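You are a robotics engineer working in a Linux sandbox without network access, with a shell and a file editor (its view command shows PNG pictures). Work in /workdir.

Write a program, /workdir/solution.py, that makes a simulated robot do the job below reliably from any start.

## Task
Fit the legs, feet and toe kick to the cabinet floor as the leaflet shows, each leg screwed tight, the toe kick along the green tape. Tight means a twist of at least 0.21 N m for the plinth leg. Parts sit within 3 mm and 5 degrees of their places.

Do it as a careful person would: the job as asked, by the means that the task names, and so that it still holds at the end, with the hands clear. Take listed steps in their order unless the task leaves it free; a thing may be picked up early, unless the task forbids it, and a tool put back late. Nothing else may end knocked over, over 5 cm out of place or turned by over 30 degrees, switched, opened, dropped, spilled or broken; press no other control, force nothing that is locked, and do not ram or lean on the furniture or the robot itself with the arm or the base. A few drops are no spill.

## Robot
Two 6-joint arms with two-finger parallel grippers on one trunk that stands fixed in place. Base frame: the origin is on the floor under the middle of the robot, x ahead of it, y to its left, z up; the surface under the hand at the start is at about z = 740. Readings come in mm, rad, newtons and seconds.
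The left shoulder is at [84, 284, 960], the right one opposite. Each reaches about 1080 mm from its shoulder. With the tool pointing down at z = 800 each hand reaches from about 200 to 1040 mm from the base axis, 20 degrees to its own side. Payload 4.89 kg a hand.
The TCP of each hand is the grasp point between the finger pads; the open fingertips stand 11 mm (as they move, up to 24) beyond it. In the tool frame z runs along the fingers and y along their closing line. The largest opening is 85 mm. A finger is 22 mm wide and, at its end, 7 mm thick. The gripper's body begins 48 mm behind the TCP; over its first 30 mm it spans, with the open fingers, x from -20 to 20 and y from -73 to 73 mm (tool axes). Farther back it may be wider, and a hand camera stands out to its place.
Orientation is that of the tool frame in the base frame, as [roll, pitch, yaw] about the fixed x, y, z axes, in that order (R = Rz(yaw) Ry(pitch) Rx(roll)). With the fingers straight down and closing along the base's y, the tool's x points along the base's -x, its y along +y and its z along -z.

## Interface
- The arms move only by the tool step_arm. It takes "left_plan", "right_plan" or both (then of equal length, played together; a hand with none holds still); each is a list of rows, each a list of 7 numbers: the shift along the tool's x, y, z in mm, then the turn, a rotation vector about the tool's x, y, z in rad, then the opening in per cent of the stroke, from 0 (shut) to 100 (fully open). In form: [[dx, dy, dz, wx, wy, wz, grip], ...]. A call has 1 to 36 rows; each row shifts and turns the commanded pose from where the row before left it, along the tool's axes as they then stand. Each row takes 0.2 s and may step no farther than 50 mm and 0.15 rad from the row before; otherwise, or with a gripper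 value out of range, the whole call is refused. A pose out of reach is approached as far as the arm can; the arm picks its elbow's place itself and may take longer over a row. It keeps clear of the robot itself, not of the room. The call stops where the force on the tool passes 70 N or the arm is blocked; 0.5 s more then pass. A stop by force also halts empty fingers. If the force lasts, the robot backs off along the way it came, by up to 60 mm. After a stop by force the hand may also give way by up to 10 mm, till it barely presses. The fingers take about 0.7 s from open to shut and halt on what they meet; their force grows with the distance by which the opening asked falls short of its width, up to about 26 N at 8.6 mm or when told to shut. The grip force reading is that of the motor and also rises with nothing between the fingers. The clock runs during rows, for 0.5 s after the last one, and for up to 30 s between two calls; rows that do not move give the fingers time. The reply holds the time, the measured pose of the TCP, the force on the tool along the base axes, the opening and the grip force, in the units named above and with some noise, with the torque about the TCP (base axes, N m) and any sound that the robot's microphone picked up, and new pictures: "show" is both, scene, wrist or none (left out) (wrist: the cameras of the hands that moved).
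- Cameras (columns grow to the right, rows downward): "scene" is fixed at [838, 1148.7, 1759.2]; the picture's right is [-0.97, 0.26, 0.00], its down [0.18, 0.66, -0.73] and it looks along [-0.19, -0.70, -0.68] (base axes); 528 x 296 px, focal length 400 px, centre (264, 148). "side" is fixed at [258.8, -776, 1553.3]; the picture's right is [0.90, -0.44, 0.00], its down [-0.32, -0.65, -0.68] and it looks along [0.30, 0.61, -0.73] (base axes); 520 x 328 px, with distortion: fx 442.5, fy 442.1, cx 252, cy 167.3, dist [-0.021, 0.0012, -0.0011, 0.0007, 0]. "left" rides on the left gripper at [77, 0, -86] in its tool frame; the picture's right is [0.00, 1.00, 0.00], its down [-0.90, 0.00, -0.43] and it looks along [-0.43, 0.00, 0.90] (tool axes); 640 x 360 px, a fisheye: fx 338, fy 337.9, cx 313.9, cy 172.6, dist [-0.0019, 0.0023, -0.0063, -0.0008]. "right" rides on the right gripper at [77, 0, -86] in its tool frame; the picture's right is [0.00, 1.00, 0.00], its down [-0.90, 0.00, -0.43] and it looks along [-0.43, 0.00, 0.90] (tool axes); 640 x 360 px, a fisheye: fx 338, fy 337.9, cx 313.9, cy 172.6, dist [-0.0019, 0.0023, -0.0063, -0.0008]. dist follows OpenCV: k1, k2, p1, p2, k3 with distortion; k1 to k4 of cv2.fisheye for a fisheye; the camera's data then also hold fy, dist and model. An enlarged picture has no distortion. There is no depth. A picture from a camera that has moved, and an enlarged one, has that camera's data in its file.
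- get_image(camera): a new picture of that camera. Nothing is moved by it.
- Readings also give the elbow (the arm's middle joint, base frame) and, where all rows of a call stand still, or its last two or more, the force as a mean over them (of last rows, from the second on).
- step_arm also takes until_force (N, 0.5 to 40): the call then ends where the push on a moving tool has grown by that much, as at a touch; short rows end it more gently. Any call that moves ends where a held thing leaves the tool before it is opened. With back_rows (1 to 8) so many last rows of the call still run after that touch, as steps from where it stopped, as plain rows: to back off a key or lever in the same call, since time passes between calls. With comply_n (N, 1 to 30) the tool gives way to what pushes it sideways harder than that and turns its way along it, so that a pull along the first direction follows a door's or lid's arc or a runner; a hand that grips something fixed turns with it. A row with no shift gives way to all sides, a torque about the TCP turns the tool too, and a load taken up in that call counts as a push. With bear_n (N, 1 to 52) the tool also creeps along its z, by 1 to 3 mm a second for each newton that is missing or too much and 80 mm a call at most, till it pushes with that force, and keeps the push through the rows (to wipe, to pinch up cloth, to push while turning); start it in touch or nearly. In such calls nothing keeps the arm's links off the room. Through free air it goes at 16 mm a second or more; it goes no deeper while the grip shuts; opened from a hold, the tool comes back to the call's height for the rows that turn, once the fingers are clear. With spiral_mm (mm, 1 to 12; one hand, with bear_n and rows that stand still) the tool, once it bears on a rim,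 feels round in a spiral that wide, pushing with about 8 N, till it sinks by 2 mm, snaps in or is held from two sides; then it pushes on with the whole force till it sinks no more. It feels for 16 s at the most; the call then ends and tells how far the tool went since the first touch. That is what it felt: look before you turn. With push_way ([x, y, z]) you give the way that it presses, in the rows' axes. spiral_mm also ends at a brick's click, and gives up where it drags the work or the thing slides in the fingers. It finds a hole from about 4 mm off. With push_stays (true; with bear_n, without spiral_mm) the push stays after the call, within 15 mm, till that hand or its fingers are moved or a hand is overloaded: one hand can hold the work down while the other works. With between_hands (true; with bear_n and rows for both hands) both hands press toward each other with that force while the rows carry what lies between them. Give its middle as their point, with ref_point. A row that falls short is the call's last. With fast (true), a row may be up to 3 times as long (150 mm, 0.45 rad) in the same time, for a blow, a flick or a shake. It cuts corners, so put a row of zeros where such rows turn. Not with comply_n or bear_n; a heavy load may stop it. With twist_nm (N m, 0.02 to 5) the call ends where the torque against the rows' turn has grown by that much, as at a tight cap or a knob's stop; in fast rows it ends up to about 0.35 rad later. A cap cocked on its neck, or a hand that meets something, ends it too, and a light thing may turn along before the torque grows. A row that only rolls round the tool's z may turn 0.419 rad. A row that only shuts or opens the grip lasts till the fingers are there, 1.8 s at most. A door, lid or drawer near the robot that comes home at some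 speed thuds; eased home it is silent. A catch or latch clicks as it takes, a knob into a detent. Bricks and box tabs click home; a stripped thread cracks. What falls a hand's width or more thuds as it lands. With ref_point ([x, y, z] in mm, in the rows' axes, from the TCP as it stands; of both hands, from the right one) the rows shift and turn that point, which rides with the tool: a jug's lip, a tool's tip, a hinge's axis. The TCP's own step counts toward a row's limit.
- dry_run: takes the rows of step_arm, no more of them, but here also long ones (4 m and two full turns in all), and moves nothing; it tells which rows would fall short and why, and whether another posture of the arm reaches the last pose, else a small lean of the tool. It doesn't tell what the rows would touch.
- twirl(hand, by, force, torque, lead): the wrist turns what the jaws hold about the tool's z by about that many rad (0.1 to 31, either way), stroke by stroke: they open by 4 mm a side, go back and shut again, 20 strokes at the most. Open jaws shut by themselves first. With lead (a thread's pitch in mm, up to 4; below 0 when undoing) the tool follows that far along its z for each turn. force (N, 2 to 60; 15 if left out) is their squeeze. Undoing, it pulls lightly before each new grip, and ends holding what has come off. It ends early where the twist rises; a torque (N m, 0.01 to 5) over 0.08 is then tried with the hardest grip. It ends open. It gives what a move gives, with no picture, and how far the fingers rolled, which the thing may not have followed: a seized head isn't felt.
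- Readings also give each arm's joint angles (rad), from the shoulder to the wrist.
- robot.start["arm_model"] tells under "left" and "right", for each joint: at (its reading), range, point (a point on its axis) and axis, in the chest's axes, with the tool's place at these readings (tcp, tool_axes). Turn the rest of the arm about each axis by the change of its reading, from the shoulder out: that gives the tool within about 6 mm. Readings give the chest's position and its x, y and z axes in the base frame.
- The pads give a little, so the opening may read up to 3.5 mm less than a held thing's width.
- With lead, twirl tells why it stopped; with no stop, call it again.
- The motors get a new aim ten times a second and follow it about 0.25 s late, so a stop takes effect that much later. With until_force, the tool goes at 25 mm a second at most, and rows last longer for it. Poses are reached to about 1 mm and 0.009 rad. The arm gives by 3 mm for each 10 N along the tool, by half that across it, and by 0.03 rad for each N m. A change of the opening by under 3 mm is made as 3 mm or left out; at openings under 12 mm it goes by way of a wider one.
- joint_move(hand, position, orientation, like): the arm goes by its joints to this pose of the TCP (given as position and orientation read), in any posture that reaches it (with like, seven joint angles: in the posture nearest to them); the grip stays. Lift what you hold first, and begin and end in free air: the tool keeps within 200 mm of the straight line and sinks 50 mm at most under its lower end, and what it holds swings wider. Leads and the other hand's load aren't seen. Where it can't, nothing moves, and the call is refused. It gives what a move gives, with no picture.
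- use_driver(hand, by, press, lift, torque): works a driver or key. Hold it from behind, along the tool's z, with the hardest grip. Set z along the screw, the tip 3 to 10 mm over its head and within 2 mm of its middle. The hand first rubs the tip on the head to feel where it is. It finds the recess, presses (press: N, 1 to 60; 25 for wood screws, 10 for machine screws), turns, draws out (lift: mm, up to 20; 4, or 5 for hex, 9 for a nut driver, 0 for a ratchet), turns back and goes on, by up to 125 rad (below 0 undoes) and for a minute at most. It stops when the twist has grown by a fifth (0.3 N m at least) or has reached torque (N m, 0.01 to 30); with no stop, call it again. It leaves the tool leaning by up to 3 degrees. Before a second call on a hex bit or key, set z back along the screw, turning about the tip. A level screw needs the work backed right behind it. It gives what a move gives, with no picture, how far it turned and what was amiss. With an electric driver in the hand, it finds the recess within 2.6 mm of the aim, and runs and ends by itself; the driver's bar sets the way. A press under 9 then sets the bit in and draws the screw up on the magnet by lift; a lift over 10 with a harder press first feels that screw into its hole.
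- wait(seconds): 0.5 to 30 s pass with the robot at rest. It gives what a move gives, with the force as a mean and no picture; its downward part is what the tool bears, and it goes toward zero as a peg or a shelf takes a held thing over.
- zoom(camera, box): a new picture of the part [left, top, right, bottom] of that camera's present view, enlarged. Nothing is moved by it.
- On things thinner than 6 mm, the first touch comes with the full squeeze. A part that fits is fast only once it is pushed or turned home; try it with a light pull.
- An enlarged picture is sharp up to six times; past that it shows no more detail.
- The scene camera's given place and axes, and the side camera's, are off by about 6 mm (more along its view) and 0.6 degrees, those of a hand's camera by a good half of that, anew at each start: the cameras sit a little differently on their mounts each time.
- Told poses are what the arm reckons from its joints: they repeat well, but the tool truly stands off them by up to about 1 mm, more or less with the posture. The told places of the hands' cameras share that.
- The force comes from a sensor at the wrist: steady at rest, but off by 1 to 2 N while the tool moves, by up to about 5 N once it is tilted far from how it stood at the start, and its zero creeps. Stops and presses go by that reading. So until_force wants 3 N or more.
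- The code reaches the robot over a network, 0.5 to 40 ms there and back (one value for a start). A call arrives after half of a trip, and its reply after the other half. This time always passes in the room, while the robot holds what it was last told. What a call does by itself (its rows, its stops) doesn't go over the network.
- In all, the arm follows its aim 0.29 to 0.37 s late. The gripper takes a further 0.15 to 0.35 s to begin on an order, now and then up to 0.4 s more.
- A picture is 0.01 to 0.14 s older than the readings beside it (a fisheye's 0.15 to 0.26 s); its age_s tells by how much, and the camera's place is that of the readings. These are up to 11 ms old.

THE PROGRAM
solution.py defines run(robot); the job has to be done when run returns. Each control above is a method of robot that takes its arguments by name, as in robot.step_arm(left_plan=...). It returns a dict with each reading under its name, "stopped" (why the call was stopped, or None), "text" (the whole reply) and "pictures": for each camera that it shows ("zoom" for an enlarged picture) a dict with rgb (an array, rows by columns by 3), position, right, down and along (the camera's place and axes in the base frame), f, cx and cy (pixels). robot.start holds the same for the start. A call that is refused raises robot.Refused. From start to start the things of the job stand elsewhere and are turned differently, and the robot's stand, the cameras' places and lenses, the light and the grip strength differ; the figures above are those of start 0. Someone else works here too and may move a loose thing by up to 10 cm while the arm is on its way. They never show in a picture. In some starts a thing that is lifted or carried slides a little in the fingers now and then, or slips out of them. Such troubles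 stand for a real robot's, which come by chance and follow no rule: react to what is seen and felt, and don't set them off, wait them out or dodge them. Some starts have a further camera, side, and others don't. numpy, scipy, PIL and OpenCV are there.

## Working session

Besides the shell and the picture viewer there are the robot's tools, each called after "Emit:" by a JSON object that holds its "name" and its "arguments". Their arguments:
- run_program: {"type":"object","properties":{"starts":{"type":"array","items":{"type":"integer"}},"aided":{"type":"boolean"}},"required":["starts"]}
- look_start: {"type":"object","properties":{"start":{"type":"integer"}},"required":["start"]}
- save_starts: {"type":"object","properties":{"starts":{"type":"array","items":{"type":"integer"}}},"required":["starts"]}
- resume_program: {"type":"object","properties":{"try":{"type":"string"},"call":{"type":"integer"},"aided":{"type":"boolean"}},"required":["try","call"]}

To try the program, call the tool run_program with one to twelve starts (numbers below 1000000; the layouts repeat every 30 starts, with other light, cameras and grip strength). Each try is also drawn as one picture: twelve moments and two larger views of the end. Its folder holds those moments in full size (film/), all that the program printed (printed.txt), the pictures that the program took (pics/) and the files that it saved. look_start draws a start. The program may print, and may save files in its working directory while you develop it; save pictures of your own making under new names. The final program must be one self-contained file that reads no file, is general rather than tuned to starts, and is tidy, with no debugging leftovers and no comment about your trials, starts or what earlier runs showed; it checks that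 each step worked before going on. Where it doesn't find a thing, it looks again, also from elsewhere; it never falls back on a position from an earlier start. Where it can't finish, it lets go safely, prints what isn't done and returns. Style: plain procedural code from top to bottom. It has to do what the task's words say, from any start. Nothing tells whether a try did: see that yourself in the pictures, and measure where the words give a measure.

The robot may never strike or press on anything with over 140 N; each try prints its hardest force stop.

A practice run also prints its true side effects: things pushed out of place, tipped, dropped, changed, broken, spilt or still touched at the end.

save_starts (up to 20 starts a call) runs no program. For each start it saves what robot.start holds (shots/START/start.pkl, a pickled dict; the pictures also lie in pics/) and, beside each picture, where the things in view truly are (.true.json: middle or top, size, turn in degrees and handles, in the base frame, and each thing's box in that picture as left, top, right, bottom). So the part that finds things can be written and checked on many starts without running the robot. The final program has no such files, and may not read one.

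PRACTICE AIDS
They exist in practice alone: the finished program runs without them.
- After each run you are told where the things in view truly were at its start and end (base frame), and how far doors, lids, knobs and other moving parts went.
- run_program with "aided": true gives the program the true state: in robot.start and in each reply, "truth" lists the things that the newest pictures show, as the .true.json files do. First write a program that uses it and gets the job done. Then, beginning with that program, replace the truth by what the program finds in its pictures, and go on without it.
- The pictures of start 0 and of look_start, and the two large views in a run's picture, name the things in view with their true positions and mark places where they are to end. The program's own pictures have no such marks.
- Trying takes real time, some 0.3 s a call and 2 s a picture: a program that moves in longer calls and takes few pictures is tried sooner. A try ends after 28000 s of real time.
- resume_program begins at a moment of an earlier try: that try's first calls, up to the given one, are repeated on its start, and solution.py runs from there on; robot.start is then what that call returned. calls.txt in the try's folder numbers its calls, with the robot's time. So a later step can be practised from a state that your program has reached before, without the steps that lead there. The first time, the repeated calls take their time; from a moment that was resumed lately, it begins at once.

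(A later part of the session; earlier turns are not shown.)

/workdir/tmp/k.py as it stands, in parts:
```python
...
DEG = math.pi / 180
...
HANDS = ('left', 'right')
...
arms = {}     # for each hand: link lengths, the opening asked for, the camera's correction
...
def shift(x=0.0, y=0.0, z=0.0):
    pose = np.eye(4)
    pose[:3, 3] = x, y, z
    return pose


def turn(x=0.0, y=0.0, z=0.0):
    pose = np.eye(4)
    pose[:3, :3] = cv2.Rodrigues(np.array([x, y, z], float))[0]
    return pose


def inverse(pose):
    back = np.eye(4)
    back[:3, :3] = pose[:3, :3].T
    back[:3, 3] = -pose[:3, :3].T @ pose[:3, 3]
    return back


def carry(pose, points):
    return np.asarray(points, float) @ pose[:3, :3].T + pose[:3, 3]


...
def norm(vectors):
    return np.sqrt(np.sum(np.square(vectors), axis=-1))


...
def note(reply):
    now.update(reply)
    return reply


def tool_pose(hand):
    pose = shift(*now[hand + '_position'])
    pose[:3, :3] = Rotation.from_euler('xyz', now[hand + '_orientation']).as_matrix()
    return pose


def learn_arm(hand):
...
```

View /workdir/tmp/m.png

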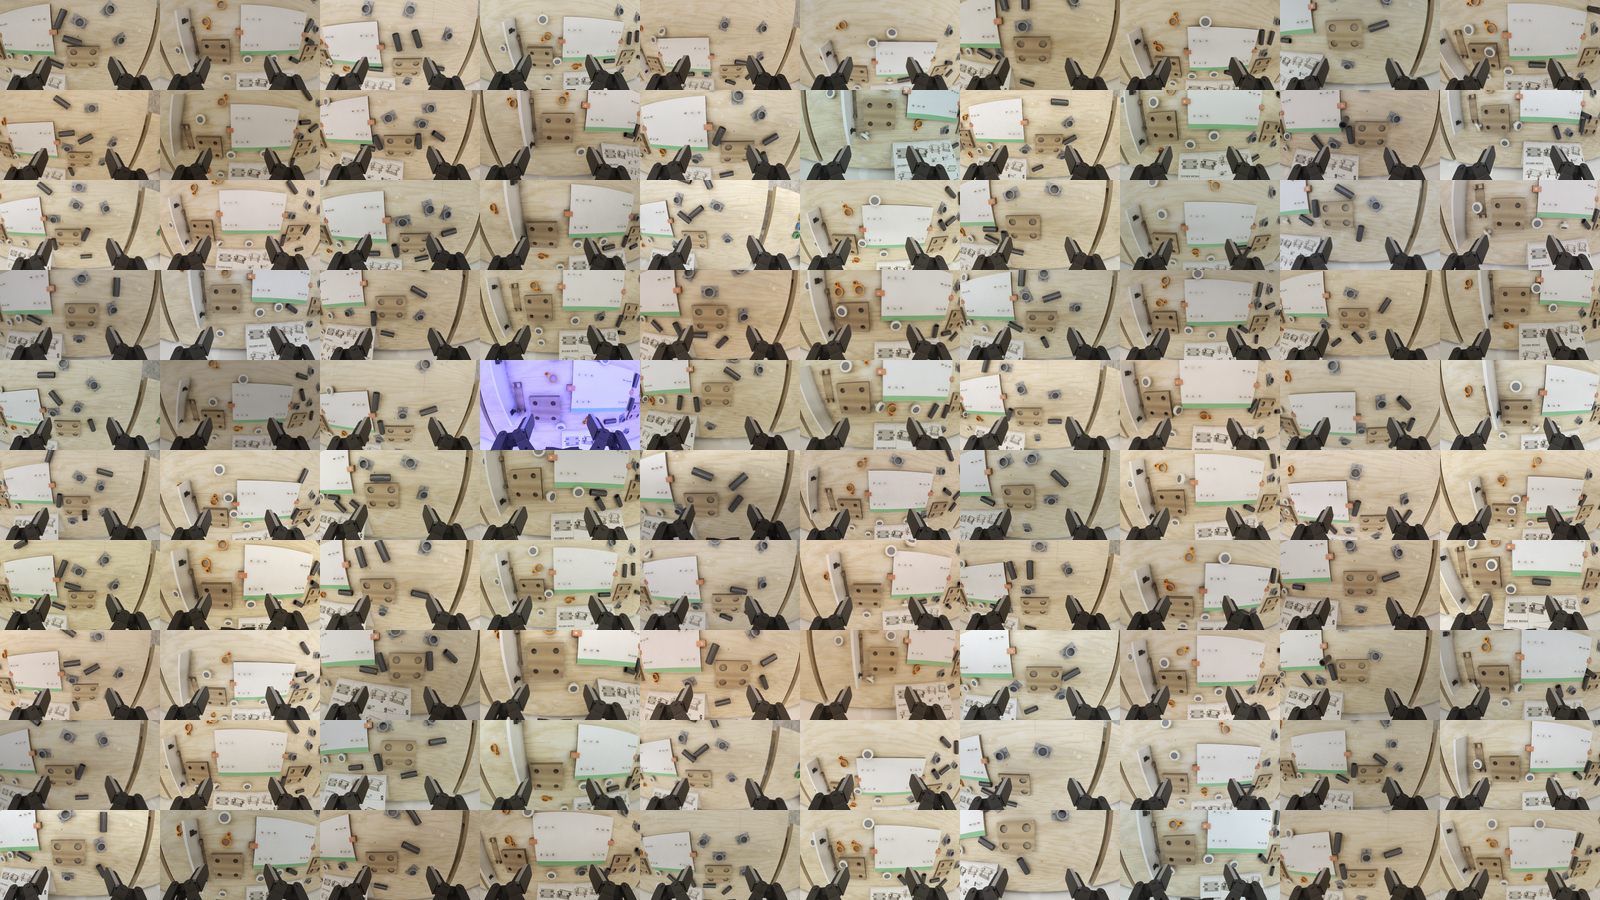

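```bash
cd /workdir; cat > dev/c_shapes.py <<'E'

# ---------------------------------------------------------------- shapes

def block(x0, x1, y0, y1, z0, z1, pitch=2.0):
    """A box; its edges are sampled as points with their directions."""
    low, high = np.array([x0, y0, z0], float), np.array([x1, y1, z1], float)
    corners = np.array([[x, y, z] for x in (x0, x1) for y in (y0, y1) for z in sorted({z0, z1})], float)
    edges = []
    for corner in corners:
        for axis, length in zip(np.eye(3), high - low):
            if corner @ axis == low @ axis and length > 6:
                edges += [[*(corner + axis * far), *axis] for far in np.arange(1.5, length - 1, pitch)]
    return dict(middle=(low + high) / 2, half=(high - low) / 2, edges=np.array(edges), hull=corners, walls=[])


def circle(x, y, z, radius, pitch=2.0):
    angle = np.linspace(0, 2 * math.pi, max(16, int(2 * math.pi * radius / pitch)), endpoint=False)
    cos, sin = np.cos(angle), np.sin(angle)
    return np.stack([x + radius * cos, y + radius * sin, z + 0 * cos, -sin, cos, 0 * cos], 1)


def lathe(x, y, profile, smooth=()):
    """An upright turned body from its convex (radius, height) profile, anticlockwise; smooth corners show no edge."""
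    corner = np.array(profile, float)
    side = np.roll(corner, -1, 0) - corner
    real = (corner[:, 0] > 0) | (side[:, 0] != 0)
    normal = side[real, ::-1] * (1, -1) / norm(side[real])[:, None]
    rings = [circle(x, y, z, r) for k, (r, z) in enumerate(profile) if r > 0 and k not in smooth]
    return dict(middle=np.array([x, y, 0.0]), normal=normal, level=(normal * corner[real]).sum(1),
                edges=np.vstack(rings), hull=np.vstack([circle(x, y, z, r, 9)[:, :3] for r, z in profile]),
                walls=[(r, z, z + dz) for (r, z), (dr, dz) in zip(corner, side) if dr == 0 and dz > 0])


def shape(solids, marks=()):
    hull = np.vstack([solid['hull'] for solid in solids])
    middle = (hull.min(0) + hull.max(0)) / 2
    return dict(solids=solids, edges=np.vstack([solid['edges'] for solid in solids] + list(marks)),
                hull=hull, middle=middle, radius=norm(hull - middle).max())


def distance(kind, points):
    """From points in the shape's own frame to its surface, below 0 inside."""
    nearest = np.full(points.shape[:-1], 1e4)
    for solid in SHAPES[kind]['solids']:
        x, y, z = np.moveaxis(points - solid['middle'], -1, 0)
        if 'half' in solid:
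            x, y, z = abs(x) - solid['half'][0], abs(y) - solid['half'][1], abs(z) - solid['half'][2]
            far = np.sqrt(x.clip(0) ** 2 + y.clip(0) ** 2 + z.clip(0) ** 2)
            far += np.maximum(np.maximum(x, y), z).clip(None, 0)
        else:
            radius = np.sqrt(x * x + y * y)
            far = np.max([radius * a + z * b - level for (a, b), level in zip(solid['normal'], solid['level'])], 0)
        nearest = np.minimum(nearest, far)
    return nearest

E
cat > dev/d_parts.py <<'E'

STUDS = [(x, y) for x in (63, -63) for y in (-126, 126)]
SHAPES = dict(
    floor=shape([block(-125, 125, -180, 180, 0, 18, 5)]
                + [lathe(x, y + dy, [(0, 18), (4, 18), (4, 32), (2, 36), (0, 36)]) for x, y in STUDS for dy in (-28, 28)]
                + [lathe(x, y, [(0, 18), (4, 18), (4, 31), (2.8, 33), (0, 33)]) for x, y in STUDS],
                [block(101, 125, -180, 180, 18, 18, 5)['edges']]),
    socket=shape([block(-36, 36, -23, 23, 0, 5), lathe(0, 0, [(16.8, 5), (21.4, 5), (21.4, 27), (19, 27), (16.8, 24)])],
                 [circle(x, 0, 5, r) for x, r in ((-28, 4.5), (0, 5), (28, 4.5))]),
    leg=shape([lathe(0, 0, [(4.5, 0), (14.5, 0), (16, 2), (16, 63), (4.5, 63)], (3, 4)),
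               lathe(0, 0, [(10, 62), (16, 62), (16, 86), (12.5, 86), (10, 83)], (0, 1))]),
    hanger=shape([lathe(0, 0, [(16.7, 3), (19, 0), (21.4, 0), (21.4, 16), (16.7, 16)]),
                  lathe(34, 0, [(4.5, 0), (9.5, 0), (9.5, 16), (7.7, 16), (4.5, 12)]),
                  block(20, 26, -6, 6, 0, 16)]),
    foot=shape([lathe(0, 0, [(0, 0), (8, 0), (9.5, 3), (9.5, 20), (0, 20)]),
                lathe(0, 0, [(0, 20), (25, 20), (25, 32), (23, 34), (0, 34)])], [circle(0, 0, 34, 17)]),
    board=shape([block(-7.5, 7.5, -180, 180, 0, 100, 5)]
                + [block(-10.5, -7.5, y - 13, y + 13, 50, 85) for y in (-126, 126)]
                + [block(-23.5, -7.5, y - 8, y + 8, 46, 58) for y in (-126, 126)]))

E
cat > dev/e_vision.py <<'E'

# ---------------------------------------------------------------- pictures

CAMERA = shift(76.8, 0, -86) @ turn(y=-25.47 * DEG) @ turn(z=90 * DEG)


def finger_tip(opening):
    """How far the fingertips stand beyond the TCP."""
    return math.sqrt(57.15 ** 2 - (opening / 2 - 5) ** 2) - 32.8


def develop(picture, hand, tool, opening):
    image = cv2.GaussianBlur(picture['rgb'].astype(np.float32), (0, 0), 0.8)
    image = np.sqrt(image / np.percentile(image[::8, ::8], 75, axis=(0, 1)).clip(1).astype(np.float32))
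    view = dict(image=image, hand=hand, tool=tool, f=picture['f'],
                centre=np.array([picture['cx'], picture['cy']]) - 0.5, free=np.ones(image.shape[:2], np.uint8))
    inner, tip = opening / 2 - 0.7, finger_tip(opening) + 1
    for side in (-1, 1):
        for half, thick, back, front in ((12, 15, 40, 0), (20, 35, 70, 38)):
            corners = [(x, side * y, tip - z) for x in (-half, half) for y in (inner, inner + thick) for z in (back, front)]
            blot(view['free'], view, carry(tool, corners))
    return view


def eye(view):
    return view['tool'] @ CAMERA @ arms[view['hand']]['mount']


def project(view, points):
    seen = carry(inverse(eye(view)), points)
    return seen[..., :2] / seen[..., 2:].clip(1) * view['f'] + view['centre']


def unproject(view, pixel, height):
    camera = eye(view)
    ray = camera[:3, :3] @ np.append((pixel - view['centre']) / view['f'], 1)
    return camera[:3, 3] + ray * (height - camera[2, 3]) / ray[2]


def blot(mask, view, points):
    cv2.fillConvexPoly(mask, cv2.convexHull(project(view, points).round().clip(-9999, 9999).astype(np.int32)), 0)


def sample(image, pixels, mode=cv2.INTER_LINEAR):
    grid = pixels.astype(np.float32).reshape(len(pixels), -1, 2)
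    return cv2.remap(image, grid, None, mode).reshape(pixels.shape[:-1] + image.shape[2:])


def outline(view, kind, pose, others=()):
    """The edges that the camera would see of a thing at this pose: points, their pixels and the pixels' normals."""
    camera = carry(inverse(pose), eye(view)[:3, 3])
    edges = [SHAPES[kind]['edges']]
    for solid in SHAPES[kind]['solids']:
        x, y, _ = solid['middle']
        away, toward = math.hypot(camera[0] - x, camera[1] - y), math.atan2(camera[1] - y, camera[0] - x)
        for radius, low, high in solid['walls']:
            if away > radius:
                edges.append([[x + radius * math.cos(angle), y + radius * math.sin(angle), z, 0, 0, 1]
                              for angle in toward + math.acos(radius / away) * np.array([-1, 1])
                              for z in np.arange(low + 1, high, 1.5)])
    edges = np.vstack(edges)
    rays = (camera - edges[:, :3]) / norm(camera - edges[:, :3])[:, None]
    seen = (distance(kind, edges[:, :3] + 0.6 * rays) > -0.02) & (abs((rays * edges[:, 3:]).sum(1)) < 0.96)
    edges, rays = edges[seen], rays[seen]
    sight = edges[:, None, :3] + rays[:, None] * (np.arange(1, 18) ** 1.4 + 0.5)[:, None]
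    seen = distance(kind, sight).min(1) > -0.05
    for other in others:
        seen &= distance(other['kind'], carry(inverse(other['pose']) @ pose, sight)).min(1) > -0.5
    points = carry(pose, edges[seen, :3])
    pixels = project(view, points)
    along = project(view, points + edges[seen, 3:] @ pose[:3, :3].T) - pixels
    normals = along[:, ::-1] * (1, -1) / norm(along)[:, None].clip(1e-6)
    column, row = pixels.round().astype(int).T
    rows, columns = view['free'].shape
    seen = (column > 3) & (column < columns - 4) & (row > 3) & (row < rows - 4)
    seen[seen] = view['free'][row[seen], column[seen]] > 0
    return points[seen], pixels[seen], normals[seen]


def find_edges(view, pixels, normals, reach):
    """For each pixel, the way along its normal to the likeliest edge, and a weight from 0 to 1."""
    steps = np.arange(-reach - 2, reach + 3)
    grid = pixels[:, None] + steps[:, None] * normals[:, None]
    aside = 1.5 * normals[:, None, ::-1] * (1, -1)
    one, middle, other = (sample(view['image'], grid + k * aside) for k in (-1, 0, 1))
    profile = (one + middle + other) / 3
    across = norm(profile[:, 2:] - profile[:, :-2]) / 2
    along = norm(other - one)[:, 2:-2] / 3
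    before, here, after = across[:, :-2], across[:, 1:-1], across[:, 2:]
    worth = (here >= before) * (here > after) * (here > 2 * along) * here ** 2 / (here ** 2 + 0.015 ** 2)
    best = np.arange(len(pixels)), (worth * (1 - 0.6 * abs(steps[2:-2]) / reach)).argmax(1)
    bend = (2 * here - before - after)[best].clip(1e-6)
    return best[1] - reach + ((after - before)[best] / (2 * bend)).clip(-0.5, 0.5), worth[best]


def edge_terms(view, kind, pose, reach, others=()):
    """Edge points, the directions in which the picture pulls them, how far (mm), and their weights."""
    points, pixels, normals = outline(view, kind, pose, others)
    if len(points) == 0:
        return points, points, np.zeros(0), np.zeros(0)
    camera = eye(view)
    depth = (points - camera[:3, 3]) @ camera[:3, 2]
    scale = view['f'] / depth.mean()
    reach = max(2, round(reach * scale))
    miss, weight = find_edges(view, pixels, normals, reach)
    slant = -((pixels - view['centre']) * normals).sum(1) / view['f']
    pull = np.column_stack([normals, slant]) @ camera[:3, :3].T * (view['f'] / depth / scale)[:, None]
    return points, pull, miss / scale, weight


def levers(points, pull, frame):
    """How the edge points follow small shifts and turns in the given frame."""
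    return np.hstack([pull @ frame[:3, :3], np.cross(points - frame[:3, 3], pull) @ frame[:3, :3]])


def robust_step(lever, miss, weight, reach, slack, so_far):
    step = np.zeros(len(slack))
    for width in (reach, reach / 2, reach / 3, reach / 4):
        trust = weight / (1 + ((miss - lever @ step) / width) ** 2) ** 2
        step = np.linalg.solve(lever.T @ (lever * trust[:, None]) + np.diag(slack ** -2.0),
                               lever.T @ (miss * trust) - so_far / slack ** 2)
    return step


def fit(views, kind, pose, slack, reaches=(3, 2, 1, 0.7), axes=np.eye(4), others=()):
    """Moves the pose till its edges lie on the pictures'. Gives it with the share of its edges that were found.

    slack tells how freely it shifts along (mm) and turns about (degrees) the given axes.
    """
    slack, moved = np.array(slack) * (1, 1, 1, DEG, DEG, DEG), np.zeros(6)
    for reach in reaches:
        terms = [edge_terms(view, kind, pose, reach, others) for view in views]
        points, pull, miss, weight = (np.concatenate(part) for part in zip(*terms))
        if len(points) < 20:
            return pose, 0.0
        frame = axes.copy()
        frame[:3, 3] = carry(pose, SHAPES[kind]['middle'])
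        lever = levers(points, pull, frame)
        step = robust_step(lever, miss, weight, reach, slack, moved)
        pose = frame @ shift(*step[:3]) @ turn(*step[3:]) @ inverse(frame) @ pose
        moved += step
    return pose, float(np.mean(np.minimum(2 * weight, 1) * (abs(miss - lever @ step) < reach)))


def calibrate(hand, views, floor):
    """Finds how the camera sits on the hand, together with the floor's pose, from views around the floor."""
    slack = np.array([3, 3, 4, 0.5 * DEG, 0.5 * DEG, 0.5 * DEG, 20, 20, 3, 0.1 * DEG, 0.1 * DEG, 5 * DEG])
    moved = np.zeros(12)
    for reach in (9, 7, 5, 3, 2, 1.5, 1, 1):
        terms = []
        for view in views:
            points, pull, miss, weight = edge_terms(view, 'floor', floor, reach)
            terms.append((np.hstack([-levers(points, pull, eye(view)), levers(points, pull, floor)]), miss, weight))
        lever, miss, weight = (np.concatenate(part) for part in zip(*terms))
        step = robust_step(lever, miss, weight, reach, slack, moved)
        arms[hand]['mount'] = arms[hand]['mount'] @ shift(*step[:3]) @ turn(*step[3:6])
        floor = floor @ shift(*step[6:9]) @ turn(*step[9:])
        moved += step
    return floor, float(np.mean(np.minimum(2 * weight, 1) * (abs(miss) < reach)))

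E
cat > dev/dbg.py <<'E'
import pickle,glob,sys,time
np.set_printoptions(precision=2,suppress=True,linewidth=170)
def p6(P): return np.r_[P[:3,3],Rotation.from_matrix(P[:3,:3]).as_euler('xyz',degrees=True)]
def overlay(view,items,crop=True,size=500):
    im=(view['image']**2*190).clip(0,255).astype(np.uint8)
    allp=[outline(view,k,P)[1] for k,P in items]; px=np.vstack(allp)
    lo,hi=(px.min(0)-15,px.max(0)+15) if crop and len(px) else (np.zeros(2),np.array([640.,640]))
    c=(lo+hi)/2; s=size/max(hi-lo)
    M=np.array([[s,0,size/2-s*c[0]],[0,s,size/2-s*c[1]]])
    im=cv2.warpAffine(im,M,(size,size),flags=cv2.INTER_CUBIC)
    for q in px@M[:,:2].T+M[:,2]: cv2.circle(im,tuple((q*8).round().astype(int)),6,(255,0,0),-1,cv2.LINE_AA,3)
    return im
def sheet(ims,cols,name='tmp/m.png'):
    while len(ims)%cols: ims=ims+[ims[0]*0]
    cv2.imwrite(name,np.vstack([np.hstack(ims[i:i+cols]) for i in range(0,len(ims),cols)])[:,:,::-1])
def campose(p):
    C=np.eye(4); C[:3]=np.array([p['right'],p['down'],p['along'],p['position']]).T; return C
note(pickle.load(open('/workdir/shots/0/start.pkl','rb')))
for h in HANDS: learn_arm(h)
E
cat > t.sh <<'E'
#!/bin/bash
# runs the python on stdin after the library
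cd /workdir; f=$(mktemp tmp/t_XXXX.py); cat dev/[a-z]_*.py dev/dbg.py - > $f; python3 $f "$@"; rm $f
E
chmod +x t.sh; ./t.sh <<'E'
for mode in ('tool','cam'):
  for h in HANDS:
    arms[h]['mount']=np.eye(4)
    V={}
    for k in (1,3,5,7,8,9,10,11,12,13,14,15):
        p=pickle.load(open(f'runs/005_start0/cal_{h}{k}.pkl','rb')); note(p['S'])
        V[k]=develop(p,h,tool_pose(h) if mode=='tool' else campose(p)@inverse(CAMERA),85)
    for ks in ((1,3,5,7),(1,3,5,7,12,13,14,15),tuple(V)):
        arms[h]['mount']=np.eye(4);t=time.time()
        F,sc=calibrate(h,[V[k] for k in ks],shift(583,80,740))
        print(mode,h,p6(F),p6(arms[h]['mount']),round(sc,2),round(time.time()-t,1))
    print(np.array([p6(fit([V[k]],'floor',F,(9,9,.01,.01,.01,.01))[0])[:2]-F[:2,3] for k in V]).T)
    pickle.dump(arms[h]['mount'],open(f'tmp/mount0_{h}.pkl','wb'))
sheet([overlay(V[k],[('floor',F)],False,640) for k in (3,10,13)],3)
E
```

```text
tool left [589.16  78.11 739.77  -0.06   0.06  -0.24] [-1.84  1.34  0.7   0.05 -0.05  0.08] 0.32 0.2
tool left [589.35  78.58 739.23  -0.04   0.16   0.01] [-1.97  2.17  1.61  0.26  0.04 -0.18] 0.35 0.4
tool left [589.34  78.59 739.19  -0.04   0.15   0.02] [-2.13  1.99  1.66  0.24  0.06 -0.18] 0.35 0.6
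[[ 0.11 -0.27 -0.16  0.04 -1.3   1.72  0.13  0.53  0.2  -0.06 -0.09  0.08]
 [-0.61 -0.18 -0.02 -0.29 -0.11 -1.59  0.44 -1.75  0.16 -0.05  0.13  0.28]]
tool right [589.23  77.98 738.25  -0.06   0.07   0.05] [ 1.39 -0.75 -4.14 -0.19  0.11  0.01] 0.3 0.2
tool right [589.39  77.88 739.9   -0.01   0.13   0.16] [ 1.95  0.96 -5.26 -0.01  0.07 -0.15] 0.33 0.4
tool right [589.4   77.87 739.91  -0.01   0.12   0.12] [ 1.96  0.88 -5.24 -0.02  0.06 -0.11] 0.32 0.6
[[ 0.08 -0.18 -0.1   0.03 -1.02  2.2  -0.07  0.7   0.22  0.01 -0.06  0.08]
 [ 0.04  0.1   0.44  0.38  0.5  -0.87  0.69 -1.32  0.05 -0.03 -0.37  0.14]]
cam left [589.86  77.24 740.    -0.01   0.09  -0.27] [-2.53  1.09  0.76  0.04  0.03  0.1 ] 0.33 0.2
cam left [590.02  77.58 739.15   0.     0.12   0.03] [-1.9   1.34  1.8   0.17  0.03 -0.21] 0.34 0.4
cam left [590.01  78.73 739.09  -0.01   0.12   0.03] [-1.63  1.28  1.85  0.16 -0.01 -0.22] 0.34 0.6
[[ 0.06 -0.1  -0.25  0.07 -0.69  1.47  0.12  0.07  0.17 -0.05 -0.05  0.09]
 [-0.5  -0.08  0.22 -0.01  0.68 -0.72  1.01 -0.87  0.24  0.    0.61  0.43]]
cam right [589.74  77.47 738.04  -0.04   0.08  -0.  ] [ 1.14 -0.14 -4.02 -0.13  0.14  0.03] 0.3 0.2
cam right [589.81  76.99 739.82  -0.05   0.14   0.06] [ 2.35  1.14 -5.17  0.   -0.   -0.08] 0.32 0.4
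cam right [589.78  76.98 739.8   -0.03   0.12   0.1 ] [ 1.67  0.73 -5.08 -0.05  0.09 -0.08] 0.31 0.6
[[ 0.27 -0.18 -0.03  0.2  -1.16  2.16  0.07  0.74  0.15 -0.14 -0.15  0.17]
 [-0.39  0.59  0.08  0.46 -0.12 -1.58  0.17 -1.72 -0.18  0.03 -0.74  0.95]]
```

View /workdir/tmp/m.png

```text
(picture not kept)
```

```bash
cd /workdir; cat > dev/shapefit.py <<'E'
def shapefit(kind,make,par,obs,slack,iters=5,reach=(2,1.5,1,0.8,0.6),cal=None):
    """coordinate search of shape parameters by edge support; obs = list of [views,pose]"""
    par=dict(par)
    def cost(pp,reach):
        SHAPES[kind]=make(**pp); tot=0;n=0
        for views,pose in obs:
            for v in views:
                pts,pull,miss,w=edge_terms(v,kind,pose,reach)
                tot+=np.sum(w*np.exp(-(miss/(reach/2.5))**2/2));n+=len(w)
        return tot/n
    for r in reach:
        SHAPES[kind]=make(**par)
        if cal: cal()
        for o in obs: o[1],sc=fit(o[0],kind,o[1],slack,(3,2,1,r))
        for k in par:
            ds=np.array([-1,-.5,0,.5,1])*r*0.5
            cs=np.array([cost({**par,k:par[k]+d},r) for d in ds])
            a,b,c=np.polyfit(ds,cs,2)
            par[k]+=float(np.clip(-b/2/a,ds[0],ds[-1])) if a<0 else ds[cs.argmax()]
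    print(kind,{k:round(float(v),2) for k,v in par.items()},round(cost(par,0.6),2),[p6(o[1]) for o in obs])
    return par
E
cat dev/shapefit.py - <<'E' | ./t.sh
V={}
for h in HANDS:
    V[h]={}
    for k in (1,3,5,7,8,9,10,11,12,13,14,15):
        p=pickle.load(open(f'runs/005_start0/cal_{h}{k}.pkl','rb')); note(p['S'])
        V[h][k]=develop(p,h,tool_pose(h),85)
obs=[[list(V[h].values()),shift(589,86,740)] for h in HANDS]
def cal():
    for h,o in zip(HANDS,obs): o[1],sc=calibrate(h,o[0],o[1])
def make(w,l,t,sx1,sx2,sy,dy,dr,dh,dt,dtr,sr,sh,st,str_,z0):
    S=[(x,y) for x in (sx1,-sx2) for y in (-sy,sy)]
    return shape([block(-w, w, -l, l, z0, 18, 5)]
                + [lathe(x, y + d, [(0, 18), (dr, 18), (dr, dh), (dtr, dt), (0, dt)]) for x, y in S for d in (-dy, dy)]
                + [lathe(x, y, [(0, 18), (sr, 18), (sr, sh), (str_, st), (0, st)]) for x, y in S],
                [block(t, w, -l, l, 18, 18, 5)['edges']])
shapefit('floor',make,dict(w=125,l=180,t=101,sx1=63,sx2=63,sy=126,dy=28,dr=3.8,dh=32,dt=36,dtr=2,sr=4,sh=31,st=33,str_=2.8,z0=0),obs,(9,9,3,.1,.1,3),cal=cal)
for h,o in zip(HANDS,obs):
    for ks in ((1,3,5,7),(1,3,5,7,12,13,14,15),(12,13,14,15),tuple(V[h])):
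        arms[h]['mount']=np.eye(4);t=time.time()
        F,sc=calibrate(h,[V[h][k] for k in ks],o[1])
        print(h,p6(F),p6(arms[h]['mount']),round(sc,2),round(time.time()-t,1))
    print(np.array([p6(fit([V[h][k]],'floor',F,(9,9,.001,.001,.001,.001))[0])[:2]-F[:2,3] for k in V[h]]).T)
    pickle.dump(arms[h]['mount'],open(f'tmp/mount0_{h}.pkl','wb'))
E
```

```text
floor {'w': 124.53, 'l': 180.14, 't': 101.14, 'sx1': 62.69, 'sx2': 61.34, 'sy': 125.12, 'dy': 28.02, 'dr': 3.35, 'dh': 29.91, 'dt': 36.28, 'dtr': 2.4, 'sr': 3.91, 'sh': 29.32, 'st': 31.72, 'str_': 2.87, 'z0': 0.53} 0.33 [array([589.07,  70.42, 739.63,  -0.01,   0.1 ,  -0.01]), array([589.07,  90.15, 740.2 ,   0.02,   0.03,   0.12])]
left [588.95  70.26 739.97  -0.     0.09  -0.29] [-1.77  1.65  1.8   0.14 -0.07  0.1 ] 0.75 0.2
left [589.04  70.41 739.67  -0.01   0.07   0.03] [-2.27  1.63  2.12  0.17  0.08 -0.18] 0.73 0.4
left [589.01  70.5  739.5    0.06   0.05  -0.05] [-2.03  1.32  2.1   0.16  0.04 -0.11] 0.73 0.2
left [589.04  70.37 739.67  -0.01   0.07  -0.  ] [-1.99  1.58  2.12  0.17  0.03 -0.17] 0.73 0.6
[[ 0.1  -0.16 -0.07 -0.04  0.29  0.11 -0.13  0.08 -0.06  0.08 -0.04  0.2 ]
 [ 0.    0.08 -0.06 -0.25  0.27 -0.43  0.2  -0.38  0.39  0.18 -0.35 -0.05]]
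right [589.04  90.24 738.67   0.01   0.04   0.02] [ 1.58 -0.56 -3.55 -0.15  0.09  0.  ] 0.3 0.2
right [589.05  92.47 740.16   0.     0.01   0.16] [ 1.57  0.41 -4.82 -0.09  0.13 -0.15] 0.32 0.4
right [589.1   98.29 740.14   0.01  -0.03   0.08] [ 2.29  0.3  -4.94 -0.1   0.03 -0.11] 0.48 0.2
right [589.08  90.64 740.16   0.03   0.02   0.08] [ 1.8   0.48 -4.77 -0.08  0.08 -0.08] 0.3 0.6
[[ 0.02 -0.09 -0.09 -0.09 -0.16  0.03 -0.25  0.28  0.04  0.1   0.03  0.1 ]
 [-0.16 -1.54 -0.53 -0.53  0.14 -0.19 -0.28 -0.56 -0.77 -1.62  1.02  0.86]]
```

```bash
cd /workdir; cat dev/shapefit.py - <<'E' | ./t.sh
V={}
for h in HANDS:
    V[h]={}
    for k in (1,3,5,7,8,9,10,11,12,13,14,15):
        p=pickle.load(open(f'runs/005_start0/cal_{h}{k}.pkl','rb')); note(p['S'])
        V[h][k]=develop(p,h,campose(p)@inverse(CAMERA),85)
obs=[[list(V[h].values()),shift(589.5,70,740)] for h in HANDS]
def cal():
    for h,o in zip(HANDS,obs): o[1],sc=calibrate(h,o[0],o[1])
def make(w,l,t,sx1,sx2,sy,dy,dr,dh,dt,dtr,sr,sh,st,str_,z0):
    S=[(x,y) for x in (sx1,-sx2) for y in (-sy,sy)]
    return shape([block(-w, w, -l, l, z0, 18, 5)]
                + [lathe(x, y + d, [(0, 18), (dr, 18), (dr, dh), (dtr, dt), (0, dt)]) for x, y in S for d in (-dy, dy)]
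                + [lathe(x, y, [(0, 18), (sr, 18), (sr, sh), (str_, st), (0, st)]) for x, y in S],
                [block(t, w, -l, l, 18, 18, 5)['edges']])
shapefit('floor',make,dict(w=125,l=180,t=101,sx1=63,sx2=62,sy=126,dy=28,dr=3.8,dh=32,dt=36,dtr=2,sr=4,sh=31,st=33,str_=2.8,z0=0),obs,(9,9,3,.1,.1,3),cal=cal)
for h,o in zip(HANDS,obs):
    for ks in ((1,3,5,7),(1,3,5,7,12,13,14,15),(12,13,14,15),tuple(V[h])):
        arms[h]['mount']=np.eye(4);t=time.time()
        F,sc=calibrate(h,[V[h][k] for k in ks],o[1])
        print(h,p6(F),p6(arms[h]['mount']),round(sc,2),round(time.time()-t,1))
    print(np.array([p6(fit([V[h][k]],'floor',F,(9,9,.001,.001,.001,.001))[0])[:2]-F[:2,3] for k in V[h]]).T)
    pickle.dump(arms[h]['mount'],open(f'tmp/mount0_{h}.pkl','wb'))
def L(n,h):
    p=pickle.load(open(f'runs/004_start0/{n}.pkl','rb')); return develop(p,h,campose(p)@inverse(CAMERA),85)
ims=[]
def do(kind,make,par,names,h,pose,slack=(3,3,.02,.02,.02,3)):
    obs=[[[L(n,h)],pose] for n in names]
    shapefit(kind,make,par,obs,slack)
    for o in obs: ims.append(overlay(o[0][0],[(kind,o[1])],size=400))
do('socket',lambda a,b,t,ri,ro,rc,hc,hx,hr,cr:shape([block(-a, a, -b, b, 0, t), lathe(0, 0, [(ri, t), (ro, t), (ro, 27), (rc, 27), (ri, hc)])],[circle(x, 0, t, r) for x, r in ((-hx, hr), (0, cr), (hx, hr))]),
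   dict(a=36,b=23,t=5,ri=16.8,ro=21.4,rc=19,hc=24,hx=28,hr=4.5,cr=5),['sock_top','sock_obl'],'left',shift(548.5,372,740)@turn(z=-118*DEG))
do('leg',lambda h,c,ch,r,L,b,bc,bh:shape([lathe(0, 0, [(h, 0), (c, 0), (r, ch), (r, 63), (h, 63)], (3, 4)),lathe(0, 0, [(b, 62), (r, 62), (r, L), (bc, L), (b, bh)], (0, 1))]),
   dict(h=4.5,c=14.5,ch=2,r=16,L=86,b=10,bc=12.5,bh=83),['leg_a','leg_b'],'left',shift(533.5,292,756)@turn(z=155*DEG)@turn(y=-90*DEG)@shift(z=-43))
do('hanger',lambda ri,ro,e,eo,ec,ei,eh,n:shape([lathe(0, 0, [(ri, 3), (19, 0), (ro, 0), (ro, 16), (ri, 16)]),lathe(e, 0, [(ei, 0), (eo, 0), (eo, 16), (ec, 16), (ei, eh)]),block(20, 26, -n, n, 0, 16)]),
   dict(ri=16.7,ro=21.4,e=34,eo=9.5,ec=7.7,ei=4.5,eh=12,n=6),['hang_top','hang_obl'],'right',shift(453.5,-201,740)@turn(z=203*DEG)@shift(-11))
do('foot',lambda r,z0,z1,rc,rf:shape([lathe(0, 0, [(0, 0), (8, 0), (9.5, 3), (9.5, z0), (0, z0)]),lathe(0, 0, [(0, z0), (r, z0), (r, z1), (rc, 34), (0, 34)])], [circle(0, 0, 34, rf)]),
   dict(r=25,z0=20,z1=32,rc=23,rf=17),['foot_top','foot_obl'],'right',shift(734.5,-74,740))
for n in ('board','clip','clip2','clip3'):
    v=L(n,'right'); P,sc=fit([v],'board',shift(640.5,-370,744)@turn(z=-90*DEG),(3,3,.02,.02,.02,.1)); print(p6(P),sc); ims.append(overlay(v,[('board',P)],False,400))
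sheet(ims,4)
E
```

```text
floor {'w': 124.44, 'l': 180.13, 't': 100.96, 'sx1': 62.67, 'sx2': 61.47, 'sy': 125.12, 'dy': 28.04, 'dr': 3.37, 'dh': 30.26, 'dt': 34.22, 'dtr': 1.63, 'sr': 4.0, 'sh': 28.99, 'st': 31.25, 'str_': 2.8, 'z0': 0.4} 0.51 [array([589.85,  70.76, 739.6 ,   0.02,   0.15,   0.04]), array([589.66,  68.76, 739.73,  -0.07,   0.07,  -0.02])]
left [589.73  70.7  739.98   0.03   0.17  -0.18] [-1.93  1.28  2.1   0.12 -0.03 -0.02] 0.78 0.2
left [589.81  70.76 739.59   0.03   0.12   0.03] [-2.17  1.11  2.41  0.13  0.06 -0.21] 0.77 0.4
left [589.81  70.75 739.46   0.04   0.09  -0.09] [-1.75  1.04  2.36  0.14  0.   -0.1 ] 0.76 0.2
left [589.81  70.76 739.58   0.02   0.12   0.04] [-2.18  1.09  2.42  0.13  0.06 -0.22] 0.78 0.6
[[ 0.   -0.07 -0.16  0.03  0.14  0.07 -0.03 -0.1  -0.25  0.06  0.    0.17]
 [-0.03  0.03 -0.01 -0.03  0.22 -0.14  0.11 -0.21  0.09  0.07 -0.22  0.16]]
right [589.64  68.66 738.41  -0.02   0.09   0.02] [ 1.92 -0.45 -3.03 -0.15  0.05 -0.04] 0.77 0.2
right [589.63  68.77 739.91  -0.06   0.06   0.  ] [ 2.07  0.48 -4.25 -0.09  0.02 -0.04] 0.77 0.4
right [589.51  68.95 739.7   -0.02   0.06   0.05] [ 1.9   0.23 -4.03 -0.08  0.06 -0.08] 0.75 0.2
right [589.63  68.76 739.79  -0.07   0.05  -0.02] [ 2.27  0.03 -4.17 -0.15 -0.01 -0.03] 0.78 0.6
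[[ 0.1  -0.09 -0.01  0.03  0.26  0.04  0.03  0.25  0.07 -0.04 -0.09  0.14]
 [-0.07 -0.01 -0.08 -0.16  0.23 -0.28  0.01 -0.11 -0.05  0.17  0.14  0.16]]
socket {'a': 35.58, 'b': 22.63, 't': 4.96, 'ri': 16.48, 'ro': 21.06, 'rc': 18.45, 'hc': 25.1, 'hx': 27.85, 'hr': 4.27, 'cr': 5.04} 0.75 [array([ 548.52,  372.88,  740.  ,   -0.  ,   -0.  , -118.45]), array([ 546.06,  373.68,  740.  ,   -0.  ,    0.  , -118.25])]
leg {'h': 5.43, 'c': 14.67, 'ch': 1.17, 'r': 15.78, 'L': 86.11, 'b': 10.55, 'bc': 12.3, 'bh': 84.29} 0.77 [array([493.02, 310.88, 756.  , 179.93, -90.  , -24.66]), array([494.27, 310.79, 756.  , 179.94, -90.  , -24.78])]
hanger {'ri': 16.44, 'ro': 21.04, 'e': 33.79, 'eo': 9.16, 'ec': 7.66, 'ei': 4.67, 'eh': 12.91, 'n': 4.09} 0.8 [array([ 464.31, -195.94,  740.  ,    0.  ,    0.  , -156.79]), array([ 464.84, -198.27,  740.  ,    0.  ,    0.  , -156.94])]
foot {'r': 24.87, 'z0': 20.92, 'z1': 31.95, 'rc': 22.82, 'rf': 16.93} 0.73 [array([735.46, -74.17, 740.  ,   0.  ,  -0.  ,   0.  ]), array([731.85, -74.22, 740.  ,  -0.  ,   0.  ,   0.  ])]
[ 640.8  -371.25  744.      0.     -0.    -90.02] 0.3228538930416107
[ 639.98 -371.5   744.     -0.     -0.    -90.  ] 0.568632185459137
[ 640.44 -369.97  744.      0.     -0.    -90.  ] 0.4196489453315735
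[ 639.93 -370.52  744.      0.     -0.    -90.  ] 0.5537105202674866
```

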